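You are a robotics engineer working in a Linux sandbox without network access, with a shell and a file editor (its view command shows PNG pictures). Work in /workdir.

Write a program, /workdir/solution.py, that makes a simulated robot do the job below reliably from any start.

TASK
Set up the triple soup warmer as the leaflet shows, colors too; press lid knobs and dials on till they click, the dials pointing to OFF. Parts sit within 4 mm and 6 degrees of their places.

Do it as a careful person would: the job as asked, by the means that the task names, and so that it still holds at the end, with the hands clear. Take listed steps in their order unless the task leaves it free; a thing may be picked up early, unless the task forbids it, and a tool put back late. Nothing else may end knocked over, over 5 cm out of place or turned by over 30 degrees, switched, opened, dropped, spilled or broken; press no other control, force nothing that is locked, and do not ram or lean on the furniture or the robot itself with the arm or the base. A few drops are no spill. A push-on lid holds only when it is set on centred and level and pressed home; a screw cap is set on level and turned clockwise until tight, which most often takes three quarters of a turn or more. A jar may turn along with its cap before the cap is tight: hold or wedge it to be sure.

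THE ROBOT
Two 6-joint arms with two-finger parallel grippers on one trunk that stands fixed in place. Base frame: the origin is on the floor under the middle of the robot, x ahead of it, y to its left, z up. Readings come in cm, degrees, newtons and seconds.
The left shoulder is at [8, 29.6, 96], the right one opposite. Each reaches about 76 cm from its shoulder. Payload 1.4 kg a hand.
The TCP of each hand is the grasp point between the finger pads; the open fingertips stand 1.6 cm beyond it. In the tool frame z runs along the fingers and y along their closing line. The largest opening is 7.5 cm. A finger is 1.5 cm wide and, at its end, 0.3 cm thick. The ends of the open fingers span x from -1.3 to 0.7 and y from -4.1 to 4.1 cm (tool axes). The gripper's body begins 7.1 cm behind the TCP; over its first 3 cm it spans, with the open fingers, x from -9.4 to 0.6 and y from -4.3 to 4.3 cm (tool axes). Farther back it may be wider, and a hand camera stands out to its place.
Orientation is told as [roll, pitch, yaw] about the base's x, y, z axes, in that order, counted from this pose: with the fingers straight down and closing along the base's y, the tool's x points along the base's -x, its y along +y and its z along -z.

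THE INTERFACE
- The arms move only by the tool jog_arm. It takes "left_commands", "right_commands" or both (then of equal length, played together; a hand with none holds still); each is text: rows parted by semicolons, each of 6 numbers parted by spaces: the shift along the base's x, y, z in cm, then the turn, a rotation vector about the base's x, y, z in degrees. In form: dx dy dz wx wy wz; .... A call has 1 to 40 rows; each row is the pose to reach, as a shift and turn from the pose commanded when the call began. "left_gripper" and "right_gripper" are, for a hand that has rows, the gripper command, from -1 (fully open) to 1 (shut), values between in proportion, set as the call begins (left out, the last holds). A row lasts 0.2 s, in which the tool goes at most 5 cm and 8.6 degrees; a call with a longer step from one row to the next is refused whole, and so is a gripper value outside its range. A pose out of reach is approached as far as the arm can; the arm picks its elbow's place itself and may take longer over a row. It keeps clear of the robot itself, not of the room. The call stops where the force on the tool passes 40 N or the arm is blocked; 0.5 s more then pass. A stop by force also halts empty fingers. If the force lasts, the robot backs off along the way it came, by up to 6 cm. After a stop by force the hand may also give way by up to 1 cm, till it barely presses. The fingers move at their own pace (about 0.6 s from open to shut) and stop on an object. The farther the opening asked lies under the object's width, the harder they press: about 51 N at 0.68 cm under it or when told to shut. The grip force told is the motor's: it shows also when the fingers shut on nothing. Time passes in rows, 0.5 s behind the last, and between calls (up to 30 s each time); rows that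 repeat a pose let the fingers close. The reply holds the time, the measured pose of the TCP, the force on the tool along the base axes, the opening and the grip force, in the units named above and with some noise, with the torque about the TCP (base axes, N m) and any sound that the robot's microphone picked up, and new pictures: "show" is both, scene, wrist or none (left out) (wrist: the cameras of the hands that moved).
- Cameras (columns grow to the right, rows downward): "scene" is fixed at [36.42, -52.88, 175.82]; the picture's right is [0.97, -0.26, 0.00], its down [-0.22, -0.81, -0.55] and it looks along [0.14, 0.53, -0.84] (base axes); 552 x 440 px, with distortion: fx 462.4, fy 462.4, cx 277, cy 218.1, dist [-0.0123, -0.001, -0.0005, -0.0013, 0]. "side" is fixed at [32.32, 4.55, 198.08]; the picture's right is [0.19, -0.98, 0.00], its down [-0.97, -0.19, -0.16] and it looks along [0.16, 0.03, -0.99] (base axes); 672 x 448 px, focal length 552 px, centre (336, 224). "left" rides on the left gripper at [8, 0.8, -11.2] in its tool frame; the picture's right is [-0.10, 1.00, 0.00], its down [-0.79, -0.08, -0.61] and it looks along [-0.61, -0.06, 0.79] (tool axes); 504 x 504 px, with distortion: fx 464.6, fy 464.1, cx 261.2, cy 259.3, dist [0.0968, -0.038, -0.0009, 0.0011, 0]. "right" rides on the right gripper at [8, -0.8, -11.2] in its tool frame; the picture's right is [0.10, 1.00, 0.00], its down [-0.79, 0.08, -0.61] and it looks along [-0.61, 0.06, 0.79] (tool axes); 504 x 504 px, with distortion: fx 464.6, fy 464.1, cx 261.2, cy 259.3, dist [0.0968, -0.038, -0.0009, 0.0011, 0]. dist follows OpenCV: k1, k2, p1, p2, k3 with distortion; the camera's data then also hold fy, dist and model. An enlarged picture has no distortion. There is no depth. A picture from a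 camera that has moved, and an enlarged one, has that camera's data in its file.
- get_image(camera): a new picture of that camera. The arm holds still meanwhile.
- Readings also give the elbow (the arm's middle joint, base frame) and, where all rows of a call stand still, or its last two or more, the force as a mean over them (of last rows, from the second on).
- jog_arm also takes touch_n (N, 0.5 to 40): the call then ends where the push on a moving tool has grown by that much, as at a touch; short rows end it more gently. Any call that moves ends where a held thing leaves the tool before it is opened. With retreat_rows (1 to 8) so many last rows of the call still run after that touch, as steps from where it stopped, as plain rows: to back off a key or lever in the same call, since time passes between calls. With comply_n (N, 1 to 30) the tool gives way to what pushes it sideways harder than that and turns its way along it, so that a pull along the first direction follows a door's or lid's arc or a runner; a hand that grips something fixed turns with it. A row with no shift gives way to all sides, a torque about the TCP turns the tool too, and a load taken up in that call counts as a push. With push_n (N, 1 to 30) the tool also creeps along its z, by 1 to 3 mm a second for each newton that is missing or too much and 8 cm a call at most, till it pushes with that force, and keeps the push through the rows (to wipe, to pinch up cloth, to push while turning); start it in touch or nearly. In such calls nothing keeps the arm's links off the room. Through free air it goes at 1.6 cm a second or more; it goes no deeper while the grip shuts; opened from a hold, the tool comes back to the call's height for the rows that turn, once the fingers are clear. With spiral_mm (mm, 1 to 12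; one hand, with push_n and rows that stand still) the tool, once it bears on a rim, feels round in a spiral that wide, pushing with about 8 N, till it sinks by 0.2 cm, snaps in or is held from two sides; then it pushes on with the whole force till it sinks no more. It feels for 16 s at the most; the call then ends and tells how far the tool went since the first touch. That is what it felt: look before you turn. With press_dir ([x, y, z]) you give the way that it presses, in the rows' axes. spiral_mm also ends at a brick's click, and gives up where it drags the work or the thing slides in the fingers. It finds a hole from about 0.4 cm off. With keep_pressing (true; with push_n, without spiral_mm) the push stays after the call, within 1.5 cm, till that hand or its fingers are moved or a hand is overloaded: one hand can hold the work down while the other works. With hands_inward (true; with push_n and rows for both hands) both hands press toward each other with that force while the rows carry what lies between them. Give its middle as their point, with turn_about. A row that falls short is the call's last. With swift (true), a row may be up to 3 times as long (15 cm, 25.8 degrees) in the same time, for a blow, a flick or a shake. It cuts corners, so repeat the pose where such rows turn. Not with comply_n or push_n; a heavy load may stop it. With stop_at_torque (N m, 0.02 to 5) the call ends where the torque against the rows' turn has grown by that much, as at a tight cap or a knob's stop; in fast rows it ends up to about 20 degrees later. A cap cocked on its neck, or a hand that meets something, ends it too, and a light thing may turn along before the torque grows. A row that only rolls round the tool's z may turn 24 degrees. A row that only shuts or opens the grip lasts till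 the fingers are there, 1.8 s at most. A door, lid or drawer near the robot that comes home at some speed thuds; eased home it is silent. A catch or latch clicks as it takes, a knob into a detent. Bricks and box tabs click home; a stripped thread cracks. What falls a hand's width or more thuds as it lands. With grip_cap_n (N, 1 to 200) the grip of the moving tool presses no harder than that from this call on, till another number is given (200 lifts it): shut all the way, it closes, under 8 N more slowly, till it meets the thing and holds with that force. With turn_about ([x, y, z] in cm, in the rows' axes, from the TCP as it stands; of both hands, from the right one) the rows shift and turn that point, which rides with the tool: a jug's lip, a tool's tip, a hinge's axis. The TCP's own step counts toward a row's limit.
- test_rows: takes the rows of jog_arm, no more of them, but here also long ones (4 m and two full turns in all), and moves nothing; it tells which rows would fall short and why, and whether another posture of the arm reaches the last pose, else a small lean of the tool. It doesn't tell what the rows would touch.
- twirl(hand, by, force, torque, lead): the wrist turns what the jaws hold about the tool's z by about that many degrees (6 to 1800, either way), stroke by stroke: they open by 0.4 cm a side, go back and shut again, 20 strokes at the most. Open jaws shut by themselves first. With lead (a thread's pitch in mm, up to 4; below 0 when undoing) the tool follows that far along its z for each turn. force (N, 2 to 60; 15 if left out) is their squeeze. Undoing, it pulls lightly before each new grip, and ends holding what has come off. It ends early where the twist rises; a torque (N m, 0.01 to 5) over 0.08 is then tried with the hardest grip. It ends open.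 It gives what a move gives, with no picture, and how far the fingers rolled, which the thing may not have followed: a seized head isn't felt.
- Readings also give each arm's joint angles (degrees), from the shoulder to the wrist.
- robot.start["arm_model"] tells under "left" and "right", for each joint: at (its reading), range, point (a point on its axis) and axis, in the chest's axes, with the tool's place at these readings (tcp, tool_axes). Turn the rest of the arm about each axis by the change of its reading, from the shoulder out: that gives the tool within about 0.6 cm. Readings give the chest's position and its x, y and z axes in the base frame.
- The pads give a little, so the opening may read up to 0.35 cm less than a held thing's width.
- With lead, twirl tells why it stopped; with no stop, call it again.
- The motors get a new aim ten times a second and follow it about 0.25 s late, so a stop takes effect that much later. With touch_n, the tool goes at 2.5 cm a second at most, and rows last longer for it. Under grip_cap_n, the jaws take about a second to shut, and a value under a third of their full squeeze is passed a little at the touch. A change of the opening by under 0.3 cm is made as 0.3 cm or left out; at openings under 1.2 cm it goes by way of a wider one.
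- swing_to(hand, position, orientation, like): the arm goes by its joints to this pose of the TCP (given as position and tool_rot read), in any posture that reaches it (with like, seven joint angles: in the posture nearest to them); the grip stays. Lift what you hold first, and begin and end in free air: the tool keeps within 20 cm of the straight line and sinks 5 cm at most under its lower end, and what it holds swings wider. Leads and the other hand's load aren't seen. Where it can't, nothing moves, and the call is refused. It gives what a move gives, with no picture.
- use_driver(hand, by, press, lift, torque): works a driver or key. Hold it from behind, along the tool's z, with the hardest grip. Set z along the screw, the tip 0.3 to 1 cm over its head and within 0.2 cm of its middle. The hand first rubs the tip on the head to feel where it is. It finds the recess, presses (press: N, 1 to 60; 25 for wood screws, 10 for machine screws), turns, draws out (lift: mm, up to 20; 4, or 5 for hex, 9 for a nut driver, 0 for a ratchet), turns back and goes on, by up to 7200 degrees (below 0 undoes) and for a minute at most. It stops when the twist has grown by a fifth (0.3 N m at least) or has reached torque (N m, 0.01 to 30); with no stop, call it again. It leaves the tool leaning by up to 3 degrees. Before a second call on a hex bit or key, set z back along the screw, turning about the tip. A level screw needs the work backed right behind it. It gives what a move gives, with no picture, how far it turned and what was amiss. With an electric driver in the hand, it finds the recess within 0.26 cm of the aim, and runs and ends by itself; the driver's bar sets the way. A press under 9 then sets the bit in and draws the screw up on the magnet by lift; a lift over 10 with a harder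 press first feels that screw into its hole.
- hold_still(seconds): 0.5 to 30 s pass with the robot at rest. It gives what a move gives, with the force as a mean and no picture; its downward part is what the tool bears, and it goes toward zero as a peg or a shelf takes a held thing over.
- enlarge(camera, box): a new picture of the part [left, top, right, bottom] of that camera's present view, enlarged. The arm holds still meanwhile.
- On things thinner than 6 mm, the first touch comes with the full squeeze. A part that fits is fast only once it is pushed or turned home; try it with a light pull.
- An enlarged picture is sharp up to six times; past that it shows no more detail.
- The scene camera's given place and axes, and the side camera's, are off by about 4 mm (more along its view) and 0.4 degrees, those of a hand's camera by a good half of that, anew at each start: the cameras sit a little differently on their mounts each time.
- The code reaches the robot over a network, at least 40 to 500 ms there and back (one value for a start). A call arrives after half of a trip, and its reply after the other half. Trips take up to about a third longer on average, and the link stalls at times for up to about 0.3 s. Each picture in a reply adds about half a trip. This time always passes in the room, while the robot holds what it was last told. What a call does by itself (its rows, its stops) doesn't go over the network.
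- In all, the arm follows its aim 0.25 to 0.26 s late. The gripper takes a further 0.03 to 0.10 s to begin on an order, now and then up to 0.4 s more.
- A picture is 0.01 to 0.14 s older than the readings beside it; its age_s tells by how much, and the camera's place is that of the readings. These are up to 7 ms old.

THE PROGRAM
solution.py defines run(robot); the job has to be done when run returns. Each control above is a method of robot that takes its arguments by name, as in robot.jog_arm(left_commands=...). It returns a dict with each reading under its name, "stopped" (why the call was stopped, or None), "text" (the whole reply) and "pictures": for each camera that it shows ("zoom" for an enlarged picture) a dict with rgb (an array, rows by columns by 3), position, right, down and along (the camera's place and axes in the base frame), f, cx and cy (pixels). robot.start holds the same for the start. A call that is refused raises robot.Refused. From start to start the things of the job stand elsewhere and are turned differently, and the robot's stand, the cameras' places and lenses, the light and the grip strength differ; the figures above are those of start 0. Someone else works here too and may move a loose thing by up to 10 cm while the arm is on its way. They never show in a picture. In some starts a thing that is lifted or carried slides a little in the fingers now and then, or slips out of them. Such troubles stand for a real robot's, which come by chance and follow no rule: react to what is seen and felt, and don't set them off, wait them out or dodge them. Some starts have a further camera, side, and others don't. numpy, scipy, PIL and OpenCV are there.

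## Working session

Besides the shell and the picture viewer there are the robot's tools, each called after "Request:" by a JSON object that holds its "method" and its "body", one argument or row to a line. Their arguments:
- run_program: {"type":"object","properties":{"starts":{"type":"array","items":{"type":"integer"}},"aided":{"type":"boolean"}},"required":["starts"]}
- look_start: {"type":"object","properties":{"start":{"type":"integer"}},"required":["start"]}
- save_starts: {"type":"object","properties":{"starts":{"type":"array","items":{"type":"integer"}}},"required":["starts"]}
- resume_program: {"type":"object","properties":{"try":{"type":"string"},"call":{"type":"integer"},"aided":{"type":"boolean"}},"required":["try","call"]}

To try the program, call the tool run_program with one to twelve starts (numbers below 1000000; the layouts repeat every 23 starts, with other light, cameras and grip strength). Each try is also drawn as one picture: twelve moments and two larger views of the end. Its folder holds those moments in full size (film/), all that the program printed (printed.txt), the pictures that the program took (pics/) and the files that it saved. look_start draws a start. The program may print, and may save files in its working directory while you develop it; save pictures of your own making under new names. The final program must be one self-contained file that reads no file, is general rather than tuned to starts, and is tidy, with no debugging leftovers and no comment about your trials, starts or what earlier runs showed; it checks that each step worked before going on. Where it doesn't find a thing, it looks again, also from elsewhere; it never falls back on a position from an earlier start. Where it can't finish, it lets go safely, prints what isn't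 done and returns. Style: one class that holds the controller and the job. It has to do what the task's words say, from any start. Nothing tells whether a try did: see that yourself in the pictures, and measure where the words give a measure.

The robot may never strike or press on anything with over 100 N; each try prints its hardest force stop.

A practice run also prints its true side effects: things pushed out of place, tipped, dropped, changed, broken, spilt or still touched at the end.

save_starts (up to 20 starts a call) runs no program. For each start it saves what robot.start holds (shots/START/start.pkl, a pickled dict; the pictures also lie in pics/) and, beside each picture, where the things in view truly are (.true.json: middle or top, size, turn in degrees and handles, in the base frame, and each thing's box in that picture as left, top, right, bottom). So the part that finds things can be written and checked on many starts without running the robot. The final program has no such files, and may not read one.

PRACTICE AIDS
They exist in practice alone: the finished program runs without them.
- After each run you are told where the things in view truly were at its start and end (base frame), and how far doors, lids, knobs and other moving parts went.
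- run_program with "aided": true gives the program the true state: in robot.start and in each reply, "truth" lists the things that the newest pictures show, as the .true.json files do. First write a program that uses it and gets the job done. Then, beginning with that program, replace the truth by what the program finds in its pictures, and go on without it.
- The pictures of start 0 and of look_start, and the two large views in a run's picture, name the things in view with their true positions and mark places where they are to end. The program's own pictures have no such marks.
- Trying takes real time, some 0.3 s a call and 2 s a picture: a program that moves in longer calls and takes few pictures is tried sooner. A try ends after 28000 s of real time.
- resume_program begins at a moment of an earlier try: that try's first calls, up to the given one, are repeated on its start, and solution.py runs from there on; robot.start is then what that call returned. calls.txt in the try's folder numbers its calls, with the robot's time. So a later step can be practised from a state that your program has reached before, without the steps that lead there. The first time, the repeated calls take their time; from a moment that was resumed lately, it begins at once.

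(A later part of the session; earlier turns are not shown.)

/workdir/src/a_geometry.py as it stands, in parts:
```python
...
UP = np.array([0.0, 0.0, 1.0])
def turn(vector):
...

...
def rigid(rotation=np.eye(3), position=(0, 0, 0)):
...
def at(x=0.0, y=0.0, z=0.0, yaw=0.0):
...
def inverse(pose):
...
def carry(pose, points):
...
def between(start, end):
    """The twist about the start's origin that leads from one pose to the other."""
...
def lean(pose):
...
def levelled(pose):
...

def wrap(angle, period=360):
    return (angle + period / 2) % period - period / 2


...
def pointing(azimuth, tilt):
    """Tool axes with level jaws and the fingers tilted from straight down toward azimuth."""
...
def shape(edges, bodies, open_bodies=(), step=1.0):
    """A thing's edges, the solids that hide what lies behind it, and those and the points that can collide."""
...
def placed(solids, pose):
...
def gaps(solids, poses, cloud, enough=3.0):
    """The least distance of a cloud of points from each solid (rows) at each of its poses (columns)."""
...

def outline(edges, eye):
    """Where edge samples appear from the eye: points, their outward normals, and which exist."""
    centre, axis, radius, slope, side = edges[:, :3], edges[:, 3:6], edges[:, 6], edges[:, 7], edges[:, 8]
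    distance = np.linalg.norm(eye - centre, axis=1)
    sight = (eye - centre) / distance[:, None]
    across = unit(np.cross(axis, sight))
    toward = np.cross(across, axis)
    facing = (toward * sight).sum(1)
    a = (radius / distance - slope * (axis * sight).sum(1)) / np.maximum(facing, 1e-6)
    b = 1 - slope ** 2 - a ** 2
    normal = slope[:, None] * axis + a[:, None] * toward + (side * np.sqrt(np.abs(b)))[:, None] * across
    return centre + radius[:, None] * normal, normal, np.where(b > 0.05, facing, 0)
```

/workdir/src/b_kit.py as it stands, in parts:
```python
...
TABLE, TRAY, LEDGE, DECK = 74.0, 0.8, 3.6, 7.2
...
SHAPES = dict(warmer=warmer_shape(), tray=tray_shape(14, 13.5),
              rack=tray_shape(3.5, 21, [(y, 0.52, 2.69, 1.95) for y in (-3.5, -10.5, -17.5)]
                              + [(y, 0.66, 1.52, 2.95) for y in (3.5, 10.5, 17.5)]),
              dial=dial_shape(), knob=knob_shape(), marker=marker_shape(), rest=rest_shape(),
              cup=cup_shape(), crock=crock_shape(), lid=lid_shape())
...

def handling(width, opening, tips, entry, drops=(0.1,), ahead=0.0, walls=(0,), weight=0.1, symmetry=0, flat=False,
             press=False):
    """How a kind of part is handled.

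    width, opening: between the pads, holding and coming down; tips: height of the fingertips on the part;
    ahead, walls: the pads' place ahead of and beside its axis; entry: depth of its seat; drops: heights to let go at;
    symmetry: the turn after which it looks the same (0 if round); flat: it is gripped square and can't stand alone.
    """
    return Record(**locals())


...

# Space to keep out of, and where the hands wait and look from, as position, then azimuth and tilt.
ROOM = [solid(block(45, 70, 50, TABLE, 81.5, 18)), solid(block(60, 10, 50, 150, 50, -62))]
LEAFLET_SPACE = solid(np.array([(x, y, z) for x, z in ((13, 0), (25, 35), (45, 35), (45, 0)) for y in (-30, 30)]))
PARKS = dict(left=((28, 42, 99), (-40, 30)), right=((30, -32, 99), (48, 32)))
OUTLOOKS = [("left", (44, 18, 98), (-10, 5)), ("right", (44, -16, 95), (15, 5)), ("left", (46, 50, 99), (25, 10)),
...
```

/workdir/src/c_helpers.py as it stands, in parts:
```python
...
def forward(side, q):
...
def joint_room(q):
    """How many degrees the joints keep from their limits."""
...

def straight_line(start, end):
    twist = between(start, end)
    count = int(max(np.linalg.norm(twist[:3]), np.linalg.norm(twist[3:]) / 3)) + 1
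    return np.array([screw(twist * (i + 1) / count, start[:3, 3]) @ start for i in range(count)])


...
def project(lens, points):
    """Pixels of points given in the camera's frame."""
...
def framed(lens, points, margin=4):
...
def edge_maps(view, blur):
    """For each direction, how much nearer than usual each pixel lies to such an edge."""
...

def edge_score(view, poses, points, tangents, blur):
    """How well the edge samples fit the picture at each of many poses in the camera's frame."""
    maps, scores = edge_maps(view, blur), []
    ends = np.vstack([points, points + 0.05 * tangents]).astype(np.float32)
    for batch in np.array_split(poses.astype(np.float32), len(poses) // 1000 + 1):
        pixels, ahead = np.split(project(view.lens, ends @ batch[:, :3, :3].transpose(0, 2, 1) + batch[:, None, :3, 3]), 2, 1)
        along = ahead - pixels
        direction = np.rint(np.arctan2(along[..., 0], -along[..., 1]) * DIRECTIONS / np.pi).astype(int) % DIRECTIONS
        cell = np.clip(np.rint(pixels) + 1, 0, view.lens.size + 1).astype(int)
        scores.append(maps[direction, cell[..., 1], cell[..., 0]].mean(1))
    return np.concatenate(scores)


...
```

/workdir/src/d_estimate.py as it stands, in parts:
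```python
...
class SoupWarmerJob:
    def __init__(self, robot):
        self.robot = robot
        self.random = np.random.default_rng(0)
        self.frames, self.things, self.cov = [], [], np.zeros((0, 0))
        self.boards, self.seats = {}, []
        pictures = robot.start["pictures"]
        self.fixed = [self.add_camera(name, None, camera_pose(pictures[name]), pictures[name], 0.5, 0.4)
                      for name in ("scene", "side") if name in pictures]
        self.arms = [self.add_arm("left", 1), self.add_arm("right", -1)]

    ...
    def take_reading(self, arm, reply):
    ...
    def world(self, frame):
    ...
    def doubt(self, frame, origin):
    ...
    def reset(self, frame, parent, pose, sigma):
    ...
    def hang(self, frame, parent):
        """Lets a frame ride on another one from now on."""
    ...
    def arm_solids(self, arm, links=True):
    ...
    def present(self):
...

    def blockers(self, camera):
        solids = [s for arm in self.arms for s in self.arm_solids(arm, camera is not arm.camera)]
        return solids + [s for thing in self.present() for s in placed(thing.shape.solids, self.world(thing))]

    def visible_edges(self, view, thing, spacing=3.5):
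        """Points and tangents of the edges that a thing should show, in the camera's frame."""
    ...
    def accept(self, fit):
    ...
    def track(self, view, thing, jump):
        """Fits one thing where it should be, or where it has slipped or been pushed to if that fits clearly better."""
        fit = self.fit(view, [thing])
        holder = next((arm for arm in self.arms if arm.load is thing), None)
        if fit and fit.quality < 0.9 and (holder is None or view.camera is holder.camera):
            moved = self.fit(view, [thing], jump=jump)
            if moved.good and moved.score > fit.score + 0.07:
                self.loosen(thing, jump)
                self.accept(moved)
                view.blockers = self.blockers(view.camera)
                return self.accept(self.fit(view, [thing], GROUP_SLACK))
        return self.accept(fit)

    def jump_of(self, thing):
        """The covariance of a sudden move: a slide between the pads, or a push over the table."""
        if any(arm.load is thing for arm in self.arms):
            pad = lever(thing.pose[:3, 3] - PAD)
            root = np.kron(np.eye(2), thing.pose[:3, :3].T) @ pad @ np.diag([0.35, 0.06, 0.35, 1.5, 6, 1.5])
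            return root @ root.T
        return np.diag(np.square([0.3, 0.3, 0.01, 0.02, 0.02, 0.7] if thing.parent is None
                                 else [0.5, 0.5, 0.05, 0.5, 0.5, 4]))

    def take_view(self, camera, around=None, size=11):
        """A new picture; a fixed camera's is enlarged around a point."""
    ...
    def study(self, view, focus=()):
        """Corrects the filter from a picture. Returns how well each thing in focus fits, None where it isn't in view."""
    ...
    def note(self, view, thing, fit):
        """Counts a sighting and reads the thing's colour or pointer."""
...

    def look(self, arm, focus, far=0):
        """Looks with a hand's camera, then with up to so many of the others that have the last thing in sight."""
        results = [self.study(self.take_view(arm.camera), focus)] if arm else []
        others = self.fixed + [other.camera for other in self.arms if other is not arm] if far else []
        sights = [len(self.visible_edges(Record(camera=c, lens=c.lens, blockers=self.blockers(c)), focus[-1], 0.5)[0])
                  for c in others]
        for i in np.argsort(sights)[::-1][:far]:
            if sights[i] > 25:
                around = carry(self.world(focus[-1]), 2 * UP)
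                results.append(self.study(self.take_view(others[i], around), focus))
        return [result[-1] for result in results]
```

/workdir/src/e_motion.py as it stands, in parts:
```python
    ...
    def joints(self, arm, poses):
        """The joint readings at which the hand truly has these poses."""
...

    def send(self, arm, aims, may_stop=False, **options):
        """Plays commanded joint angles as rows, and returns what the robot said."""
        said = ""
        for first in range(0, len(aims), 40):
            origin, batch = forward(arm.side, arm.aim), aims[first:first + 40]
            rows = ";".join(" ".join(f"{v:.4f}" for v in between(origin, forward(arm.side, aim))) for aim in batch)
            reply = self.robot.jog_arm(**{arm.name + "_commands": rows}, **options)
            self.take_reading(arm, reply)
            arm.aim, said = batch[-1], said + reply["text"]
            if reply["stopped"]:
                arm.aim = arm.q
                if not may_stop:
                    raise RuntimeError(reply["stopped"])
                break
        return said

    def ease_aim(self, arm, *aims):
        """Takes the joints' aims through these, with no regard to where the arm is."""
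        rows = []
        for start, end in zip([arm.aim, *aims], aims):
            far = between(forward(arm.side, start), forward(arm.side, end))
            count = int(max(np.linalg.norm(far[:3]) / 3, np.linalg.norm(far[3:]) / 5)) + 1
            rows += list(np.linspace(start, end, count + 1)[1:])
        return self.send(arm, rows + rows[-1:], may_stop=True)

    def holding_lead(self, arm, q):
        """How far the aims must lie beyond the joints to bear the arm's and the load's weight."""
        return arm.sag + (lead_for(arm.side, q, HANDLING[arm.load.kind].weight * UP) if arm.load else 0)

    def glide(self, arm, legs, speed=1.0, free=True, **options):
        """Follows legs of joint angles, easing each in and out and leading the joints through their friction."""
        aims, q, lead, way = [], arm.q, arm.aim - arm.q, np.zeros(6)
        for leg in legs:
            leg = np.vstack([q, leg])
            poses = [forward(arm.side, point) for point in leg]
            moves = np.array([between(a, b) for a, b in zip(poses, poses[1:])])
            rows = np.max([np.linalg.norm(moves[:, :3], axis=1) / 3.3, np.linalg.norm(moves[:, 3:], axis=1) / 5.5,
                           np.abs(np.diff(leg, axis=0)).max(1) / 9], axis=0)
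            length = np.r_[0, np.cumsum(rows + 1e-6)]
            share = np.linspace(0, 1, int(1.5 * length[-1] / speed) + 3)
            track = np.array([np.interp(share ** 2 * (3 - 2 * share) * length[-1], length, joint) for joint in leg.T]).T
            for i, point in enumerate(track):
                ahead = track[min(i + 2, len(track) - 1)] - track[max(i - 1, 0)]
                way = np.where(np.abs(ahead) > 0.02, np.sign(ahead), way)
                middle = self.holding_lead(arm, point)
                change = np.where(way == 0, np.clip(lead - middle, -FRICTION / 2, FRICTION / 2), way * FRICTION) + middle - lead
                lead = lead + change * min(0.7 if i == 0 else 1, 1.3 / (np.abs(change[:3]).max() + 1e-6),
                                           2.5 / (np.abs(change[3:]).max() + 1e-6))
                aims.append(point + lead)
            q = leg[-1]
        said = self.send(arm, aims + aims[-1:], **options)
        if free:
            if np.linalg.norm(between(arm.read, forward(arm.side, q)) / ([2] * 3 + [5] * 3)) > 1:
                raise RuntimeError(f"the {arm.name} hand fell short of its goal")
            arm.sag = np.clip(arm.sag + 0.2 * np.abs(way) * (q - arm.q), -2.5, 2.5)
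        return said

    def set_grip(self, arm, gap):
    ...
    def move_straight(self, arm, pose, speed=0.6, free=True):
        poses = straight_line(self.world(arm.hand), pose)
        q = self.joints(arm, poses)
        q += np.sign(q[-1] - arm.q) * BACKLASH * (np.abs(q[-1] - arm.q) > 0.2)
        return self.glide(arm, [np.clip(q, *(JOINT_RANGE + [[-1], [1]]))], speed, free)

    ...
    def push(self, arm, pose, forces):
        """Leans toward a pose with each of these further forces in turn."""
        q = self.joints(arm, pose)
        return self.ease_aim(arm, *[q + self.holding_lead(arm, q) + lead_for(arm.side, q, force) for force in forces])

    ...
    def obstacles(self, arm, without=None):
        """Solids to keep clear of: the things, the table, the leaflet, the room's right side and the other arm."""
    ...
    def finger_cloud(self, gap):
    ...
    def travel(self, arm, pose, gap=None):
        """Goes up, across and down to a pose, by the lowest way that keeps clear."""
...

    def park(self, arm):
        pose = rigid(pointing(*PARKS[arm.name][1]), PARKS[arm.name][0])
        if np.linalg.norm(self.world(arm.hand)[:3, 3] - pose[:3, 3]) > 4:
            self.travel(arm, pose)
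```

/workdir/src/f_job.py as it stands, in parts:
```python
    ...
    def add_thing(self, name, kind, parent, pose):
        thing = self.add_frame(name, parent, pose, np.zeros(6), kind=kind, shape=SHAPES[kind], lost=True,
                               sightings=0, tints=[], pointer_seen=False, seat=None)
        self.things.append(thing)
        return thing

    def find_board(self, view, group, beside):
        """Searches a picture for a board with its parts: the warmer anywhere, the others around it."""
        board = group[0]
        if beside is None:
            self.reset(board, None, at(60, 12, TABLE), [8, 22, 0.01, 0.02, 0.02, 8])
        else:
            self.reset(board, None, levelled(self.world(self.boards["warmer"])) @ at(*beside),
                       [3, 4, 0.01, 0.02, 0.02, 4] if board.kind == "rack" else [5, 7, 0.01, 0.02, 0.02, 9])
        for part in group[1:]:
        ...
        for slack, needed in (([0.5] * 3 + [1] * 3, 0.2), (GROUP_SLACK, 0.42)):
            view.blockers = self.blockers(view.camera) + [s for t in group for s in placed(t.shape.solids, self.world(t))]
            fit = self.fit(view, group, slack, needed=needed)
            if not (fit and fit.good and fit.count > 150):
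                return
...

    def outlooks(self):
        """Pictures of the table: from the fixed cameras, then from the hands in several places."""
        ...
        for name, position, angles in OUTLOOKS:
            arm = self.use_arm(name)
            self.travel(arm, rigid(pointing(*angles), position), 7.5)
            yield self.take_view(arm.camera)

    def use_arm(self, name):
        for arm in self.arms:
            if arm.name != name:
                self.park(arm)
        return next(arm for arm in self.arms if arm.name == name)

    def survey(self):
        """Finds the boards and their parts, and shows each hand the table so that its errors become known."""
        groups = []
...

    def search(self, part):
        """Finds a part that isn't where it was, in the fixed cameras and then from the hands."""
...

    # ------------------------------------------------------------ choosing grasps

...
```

View /workdir/v/s.png

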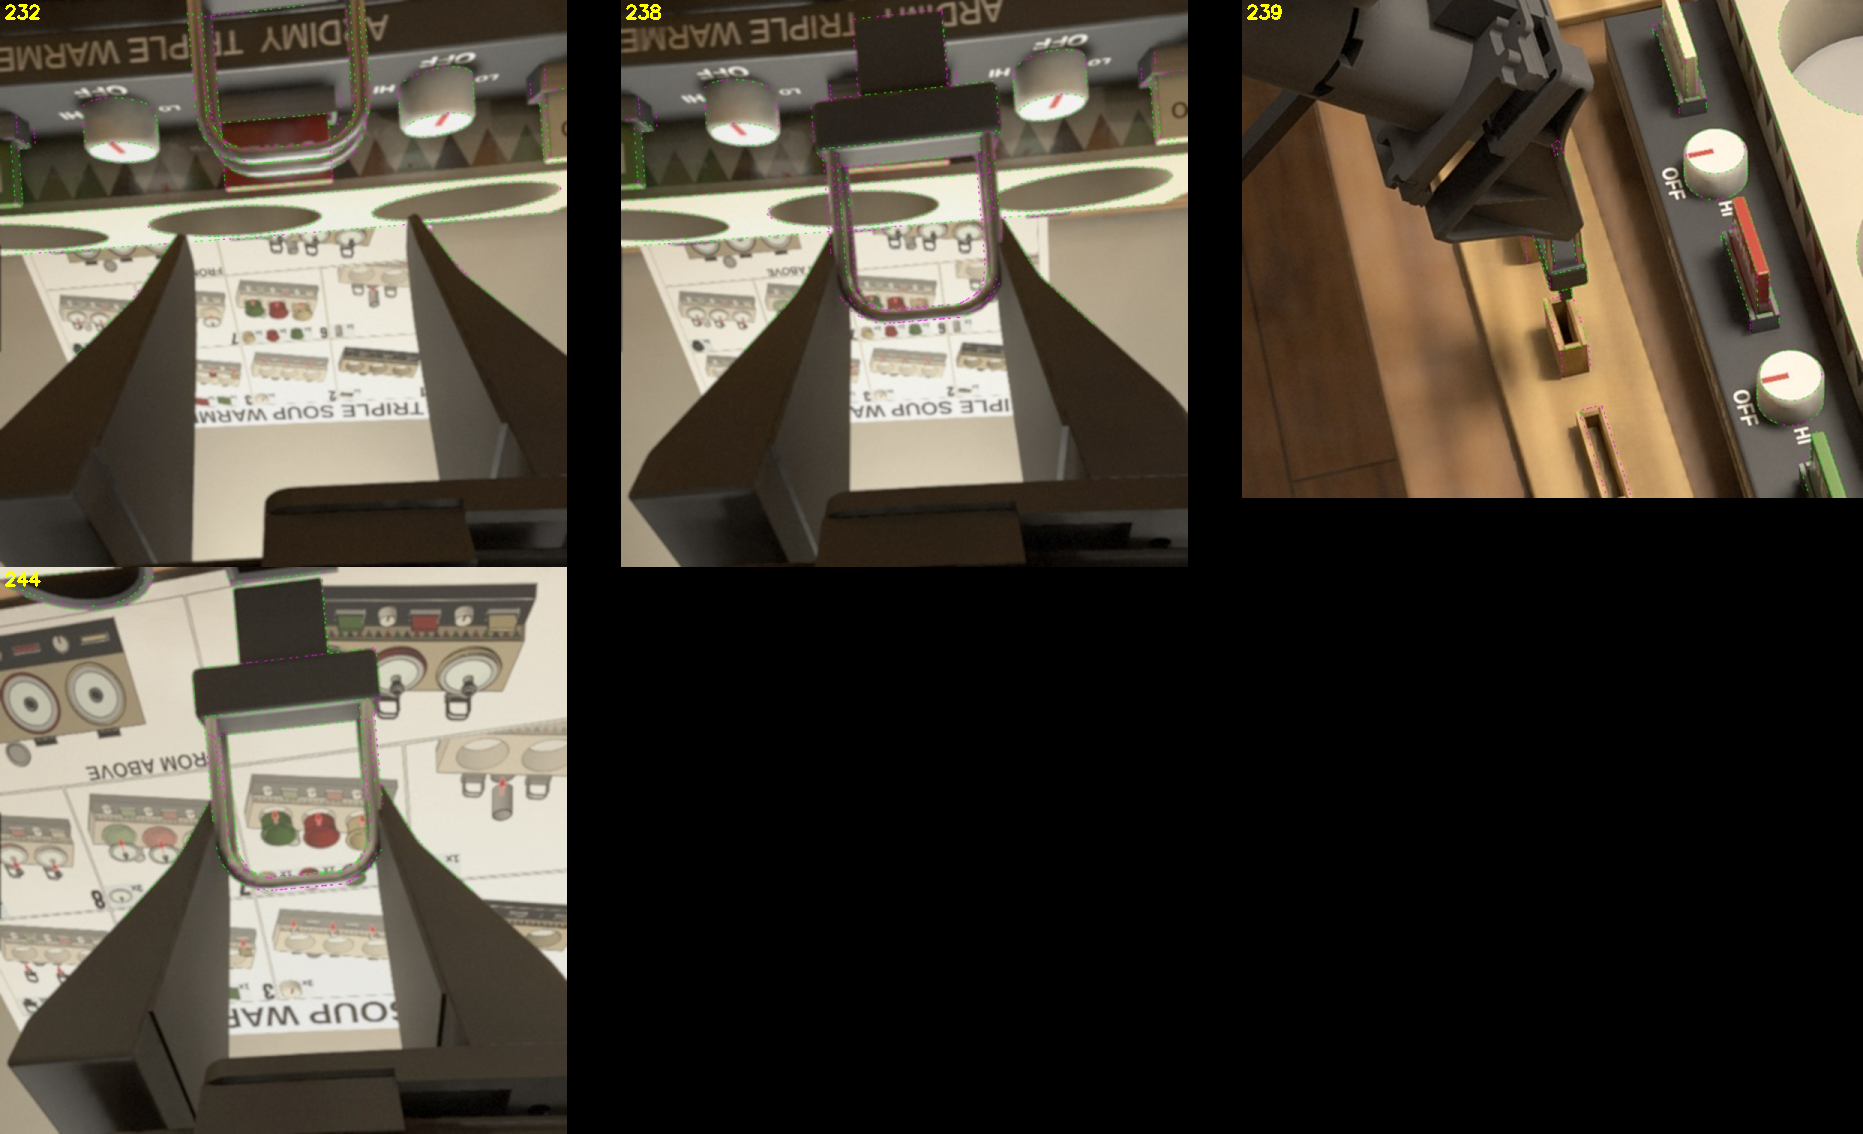

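```bash
cd /workdir; cp -r src src_v1; cat > dev/ed.py <<'E'
def sub(f,a,b):
    f='/workdir/'+f;s=open(f).read(); assert s.count(a)==1,(f,a,s.count(a)); open(f,'w').write(s.replace(a,b))
def cut(f,a,b,new):
    """replace from start marker a up to (not including) marker b (None: end)"""
    f='/workdir/'+f;s=open(f).read(); assert s.count(a)==1,(f,a,s.count(a));i=s.index(a);j=len(s) if b is None else s.index(b,i+1);open(f,'w').write(s[:i]+new+s[j:])
A,K,H,D,M,F=('src/'+n for n in('a_geometry.py','b_kit.py','c_helpers.py','d_estimate.py','e_motion.py','f_job.py'))
E
python3 - <<'E'
import sys;sys.path.insert(0,'dev')
from ed import *
cut(K,"def handling(","# Space to keep out",'''def handling(width, opening, tips, entry, play=0.1, drops=(0.1,), ahead=0.0, walls=(0,), weight=0.1, symmetry=0,
             flat=False, press=False, falls=(90, 180)):
    """How a kind of part is handled.

    width, opening: between the pads, holding and coming down; tips: height of the fingertips on the part;
    ahead, walls: the pads' place ahead of and beside its axis; entry, play: the depth of its seat and how well it
    must be lined up; drops: heights to let go at; symmetry: the turn after which it looks the same (0 if round);
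    flat: it is gripped square and can't stand alone; falls: how far it is tipped when it has fallen.
    """
    return Record(**locals())


HANDLING = dict(
    dial=handling(3.0, 4.6, 0.4, 1.25, symmetry=360, press=True),
    marker=handling(4.6, 6.2, 1.9, 1.15, symmetry=360, flat=True, falls=(90,)),
    rest=handling(4.3, 6.0, 5.4, 2.17, drops=(0.1, 0.6, 1.1), ahead=0.45, symmetry=180, flat=True, falls=(90,)),
    cup=handling(4.07, 5.3, 6.3, 2.8, 0.13, (0.2, 0.9, 1.4, 1.9), weight=0.5),
    crock=handling(1.15, 2.6, 5.9, 5.6, 0.2, (0.15,), walls=(-5.15, 5.15), weight=2.5, falls=(81, 180)),
    lid=handling(1.8, 3.8, 1.95, 0.75, 0.14, weight=0.8, falls=(148,)),
    knob=handling(2.8, 4.4, 0.7, 1.2, press=True, falls=(80, 180)),
)

''')
sub(K,"PARKS = dict(left=((28, 42, 99), (-40, 30)), right=((30, -32, 99), (48, 32)))","PARKS = dict(left=((27, 44, 106), (-38, 38)), right=((29, -32, 106), (50, 45)))")
sub(A,"def wrap(",'''def steadied(pose):
    return levelled(pose) if lean(pose) < 4 else pose


def wrap(''')
sub(H,"def straight_line(",'''def stances(kind):
    """The poses in which a part can come to lie on level ground, with its middle over the origin."""
    rule, cloud = HANDLING[kind], SHAPES[kind].cloud
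    for tip in (0, *rule.falls):
        for yaw in range(0, 360, 12) if tip % 180 or rule.flat else (0,):
            axes = turn([0, 0, yaw]) @ turn([0, tip, 0])
            points = cloud @ axes.T
            yield rigid(axes, -np.r_[points.mean(0)[:2], points[:, 2].min()])


def straight_line(''')
sub(H,"def gaps_placeholder" if 0 else "def edge_score(",'''def without_edges(view, pixels):
    """A copy of a view in which the edges at these pixels don't count."""
    edge_maps(view, 1)
    mask = np.ones(view.image.shape[:2], np.uint8)
    mask[tuple(np.rint(pixels[:, ::-1]).astype(int).T)] = 0
    mask = cv2.erode(mask, np.ones((5, 5)))
    return Record(lens=view.lens, maps={0: [ridges * mask for ridges in view.maps[0]]})


def edge_score(''')
sub(A,"def outline(",'''def heights(solids, points, floor):
    """The highest surface of the solids, or the floor, at each (x, y)."""
    highest = np.full(len(points), floor)
    for s in solids:
        rise = np.where(np.abs(s.planes[:, 2]) < 1e-6, 1e-6, s.planes[:, 2])
        z = -(points @ s.planes[:, :2].T + s.planes[:, 3]) / rise
        top = z[:, rise > 0].min(1)
        highest = np.where(top > z[:, rise < 0].max(1), np.maximum(highest, top), highest)
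    return highest


def outline(''')
# ---- estimate
sub(D,"self.boards, self.seats = {}, []","self.boards, self.seats, self.snaps = {}, [], 0")
sub(D,'''    def blockers(self, camera):
        solids = [s for arm in self.arms for s in self.arm_solids(arm, camera is not arm.camera)]
        return solids + [s for thing in self.present() for s in placed(thing.shape.solids, self.world(thing))]
''','''    def solids_of(self, things):
        return [s for thing in things for s in placed(thing.shape.solids, self.world(thing))]

    def blockers(self, camera):
        solids = [s for arm in self.arms for s in self.arm_solids(arm, camera is not arm.camera)]
        return solids + self.solids_of(self.present())
''')
sub(D,"[0.3, 0.3, 0.01, 0.02, 0.02, 0.7] if thing.parent is None\n                                 else [0.5, 0.5, 0.05, 0.5, 0.5, 4]))","[0.5, 0.5, 0.05, 0.5, 0.5, 4] if thing.kind in HANDLING\n                                 else [0.3, 0.3, 0.01, 0.02, 0.02, 0.7]))")
sub(D,"if moved.good and moved.score","if moved and moved.good and moved.score")
cut(D,"    def look(self, arm, focus, far=0):",None,'''    def look(self, arm, focus, far=0, enough=None):
        """Looks with a hand's camera, then with up to so many others, until enough() or they lose sight of the focus.

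        Returns for each picture whether the last thing in focus was where it is now believed to be.
        """
        results = [self.study(self.take_view(arm.camera), focus)[-1]] if arm else []
        others = self.fixed + [other.camera for other in self.arms if other is not arm] if far else []
        sights = [len(self.visible_edges(Record(camera=c, lens=c.lens, blockers=self.blockers(c)), focus[-1], 0.5)[0])
                  for c in others]
        for i in np.argsort(sights)[::-1][:far]:
            if sights[i] > 25 and not (enough and any(results) and enough()):
                around = carry(self.world(focus[-1]), 2 * UP)
                results.append(self.study(self.take_view(others[i], around), focus)[-1])
        return results

    def measure(self, arm, part, against, accuracy):
        """Looks until a part's place against another frame is known that well. Returns whether it was seen."""
        focus = [against, part] if hasattr(against, "kind") else [part]
        return any(self.look(arm, focus, 3, lambda: self.doubt(part, against)[:2].max() < accuracy))
''')
# ---- motion
cut(M,"    def send(","    def holding_lead(",'''    def send(self, arm, aims, may_stop=False, **options):
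        """Plays commanded joint angles as rows, and notes snaps and a part that leaves the fingers."""
        steps = []
        for start, end in zip([arm.aim, *aims], aims):
            far = between(forward(arm.side, start), forward(arm.side, end))
            count = int(max(np.linalg.norm(far[:3]) / 4.7, np.linalg.norm(far[3:]) / 8)) + 1
            steps += list(np.linspace(start, end, count + 1)[1:])
        for first in range(0, len(steps), 40):
            origin, batch = forward(arm.side, arm.aim), steps[first:first + 40]
            rows = ";".join(" ".join(f"{v:.4f}" for v in between(origin, forward(arm.side, aim))) for aim in batch)
            reply = self.robot.jog_arm(**{arm.name + "_commands": rows}, **options)
            self.take_reading(arm, reply)
            arm.aim = arm.q if reply["stopped"] else batch[-1]
            self.snaps += "snap" in reply["text"]
            part = arm.load
            if part and arm.gap < HANDLING[part.kind].width - 0.7:
                self.hang(part, None)
                arm.load, part.lost = None, True
                raise RuntimeError(f"the {part.name} slipped out of the fingers")
            if reply["stopped"]:
                if may_stop:
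                    return
                raise RuntimeError(reply["stopped"])

    def ease_aim(self, arm, *aims):
        """Takes the joints' aims gently through these, with no regard to where the arm is."""
        rows = []
        for start, end in zip([arm.aim, *aims], aims):
            rows += list(np.linspace(start, end, int(np.abs(end - start).sum() / 5) + 2)[1:])
        self.send(arm, rows + rows[-1:], may_stop=True)

''')
sub(M,"/ 3.3, np.linalg.norm(moves[:, 3:], axis=1) / 5.5,\n                           np.abs(np.diff(leg, axis=0)).max(1) / 9]","/ 4, np.linalg.norm(moves[:, 3:], axis=1) / 6.8,\n                           np.abs(np.diff(leg, axis=0)).max(1) / 10]")
sub(M,"        said = self.send(arm, aims + aims[-1:], **options)","        self.send(arm, aims + aims[-1:], **options)")
sub(M,"-2.5, 2.5)\n        return said\n","-2.5, 2.5)\n")
sub(M,"        return self.glide(arm, [np.clip(q,","        self.glide(arm, [np.clip(q,")
sub(M,"        return self.ease_aim(arm, *[q","        self.ease_aim(arm, *[q")
cut(M,"    def park(self, arm):",None,'''    def park(self, *arms):
        for arm in arms:
            pose = rigid(pointing(*PARKS[arm.name][1]), PARKS[arm.name][0])
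            if np.linalg.norm(self.world(arm.hand)[:3, 3] - pose[:3, 3]) > 4:
                self.travel(arm, pose, 7.5)

    def make_room_for(self, arm):
        self.park(*(other for other in self.arms if other is not arm))
''')
# ---- job
sub(F,"sightings=0, tints=[], pointer_seen=False, seat=None)","sightings=0, tints=[], pointer_seen=False, seat=None, tries=0)")
sub(F,"self.blockers(view.camera) + [s for t in group for s in placed(t.shape.solids, self.world(t))]","self.blockers(view.camera) + self.solids_of(group)")
cut(F,"            arm = self.use_arm(name)\n            self.travel","    def survey(",'''            arm = next(arm for arm in self.arms if arm.name == name)
            self.make_room_for(arm)
            self.travel(arm, rigid(pointing(*angles), position), 7.5)
            yield self.take_view(arm.camera)

''')
sub(F,"        for arm in self.arms:\n            self.park(arm)\n        for view in self.outlooks():","        self.park(*self.arms)\n        for view in self.outlooks():")
sub(F,"        for arm in self.arms:\n            self.park(arm)\n        for board in self.boards.values():","        self.park(*self.arms)\n        for board in self.boards.values():")
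cut(F,"    def search(self, part):","    # ------------------------------------------------------------ choosing grasps",'''    def views_of(self, point, size):
        """Enlarged pictures of a place from the fixed cameras and the parked hands."""
        self.park(*self.arms)
        for camera in self.fixed + [arm.camera for arm in self.arms]:
            if framed(camera.lens, carry(inverse(self.world(camera)), [point]), 25)[0]:
                yield self.take_view(camera, point, size)

    def view_from_above(self, point):
        """A picture of a place from whichever hand gets a clear look down on it."""
        for tilt in (5, 15, 25, 35, 45):
            for arm in sorted(self.arms, key=lambda arm: -arm.side * point[1]):
                axes = pointing(np.degrees(np.arctan2(point[1] - 30 * arm.side, point[0] - 6)), tilt)
                pose = rigid(axes, point - axes @ (-5, 0, 24))
                clear = gaps(self.obstacles(arm), pose[None], np.vstack([arm.cloud, self.finger_cloud(7.5)])).min()
                if joint_room(self.joints(arm, pose)) > 5 and clear >= 3:
                    self.make_room_for(arm)
                    self.travel(arm, pose, 7.5)
                    return [self.take_view(arm.camera)]
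        return []

    def likely_poses(self, part, views, centre):
        """The poses around a point, standing or lying, at which edges that nothing else explains fit a part."""
        grid = centre[:2] + np.mgrid[-14:14:0.35, -14:14:0.35].reshape(2, -1).T
        spots = np.c_[grid, heights(self.solids_of(self.present()), grid, TABLE)]
        bare = [without_edges(view, np.vstack([project(view.lens, self.visible_edges(view, thing, 1)[0])
                                               for thing in self.present()])) for view in views]
        found = []
        for stance in stances(part.kind):
            self.reset(part, None, at(*centre) @ stance, np.zeros(6))
            scores = np.zeros(len(spots))
            for view, edges in zip(views, bare):
                alone = Record(camera=view.camera, lens=view.lens, blockers=self.solids_of([part]))
                points, tangents = self.visible_edges(alone, part, 2)
                if len(points) > 20:
                    few = self.random.permutation(len(points))[:48]
                    shifts = np.tile(np.eye(4), (len(spots), 1, 1))
                    shifts[:, :3, 3] = (spots - centre) @ self.world(view.camera)[:3, :3]
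                    scores += edge_score(edges, shifts, points[few], tangents[few], 4)
            for _ in range(3):
                best = scores.argmax()
                found.append((scores[best], at(*spots[best]) @ stance))
                scores[np.linalg.norm(spots - spots[best], axis=1) < 2] = -np.inf
        return [pose for _, pose in sorted(found, key=lambda entry: -entry[0])[:10]]

    def locate(self, part, views, centre):
        """Fits a lost part at its likely poses and keeps the best, if the pictures agree on it."""
        def fits(pose):
            self.reset(part, None, pose, [0.35, 0.35, 0.35, 6, 6, 6])
            for view in views:
                yield self.fit(Record(**{**vars(view), "blockers": view.blockers + self.solids_of([part])}), [part])

        def merit(pose):
            shown = [fit for fit in fits(pose) if fit]
            weights = np.minimum([fit.count for fit in shown], 100)
            return weights @ [fit.quality for fit in shown] / (weights.sum() + 25)

        score, pose = max(((merit(pose), pose) for pose in self.likely_poses(part, views, centre)), key=lambda e: e[0])
        if score > 0.4:
            for fit in fits(pose):
                self.accept(fit)
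            part.lost, part.tints, part.pointer_seen = False, [], False
            for view in views:
                view.blockers = self.blockers(view.camera)
                self.note(view, part, self.accept(self.fit(view, [part])))
        return not part.lost

    def search(self, part):
        """Finds a part that isn't where it should be: near there first, then all over the table."""
        last = self.world(part)
        near = np.r_[last[:2, 3], TABLE + 1]
        others = [np.array([x, y, TABLE + 1]) for x in (50, 72) for y in (-30, -6, 18, 42, 66)]
        for centre in [near] + sorted(others, key=lambda point: np.linalg.norm(point - near)):
            views = []
            for more in (lambda: self.views_of(centre, 17), lambda: self.view_from_above(centre)):
                for view in more():
                    self.study(view)
                    view.eye = self.world(view.camera)
                    views.append(view)
                if views and self.locate(part, views, centre):
                    return
        self.reset(part, None, last, np.ones(6))
        raise RuntimeError(f"I can't find the {part.name}")

''')
E
```

```text
(no output)
```

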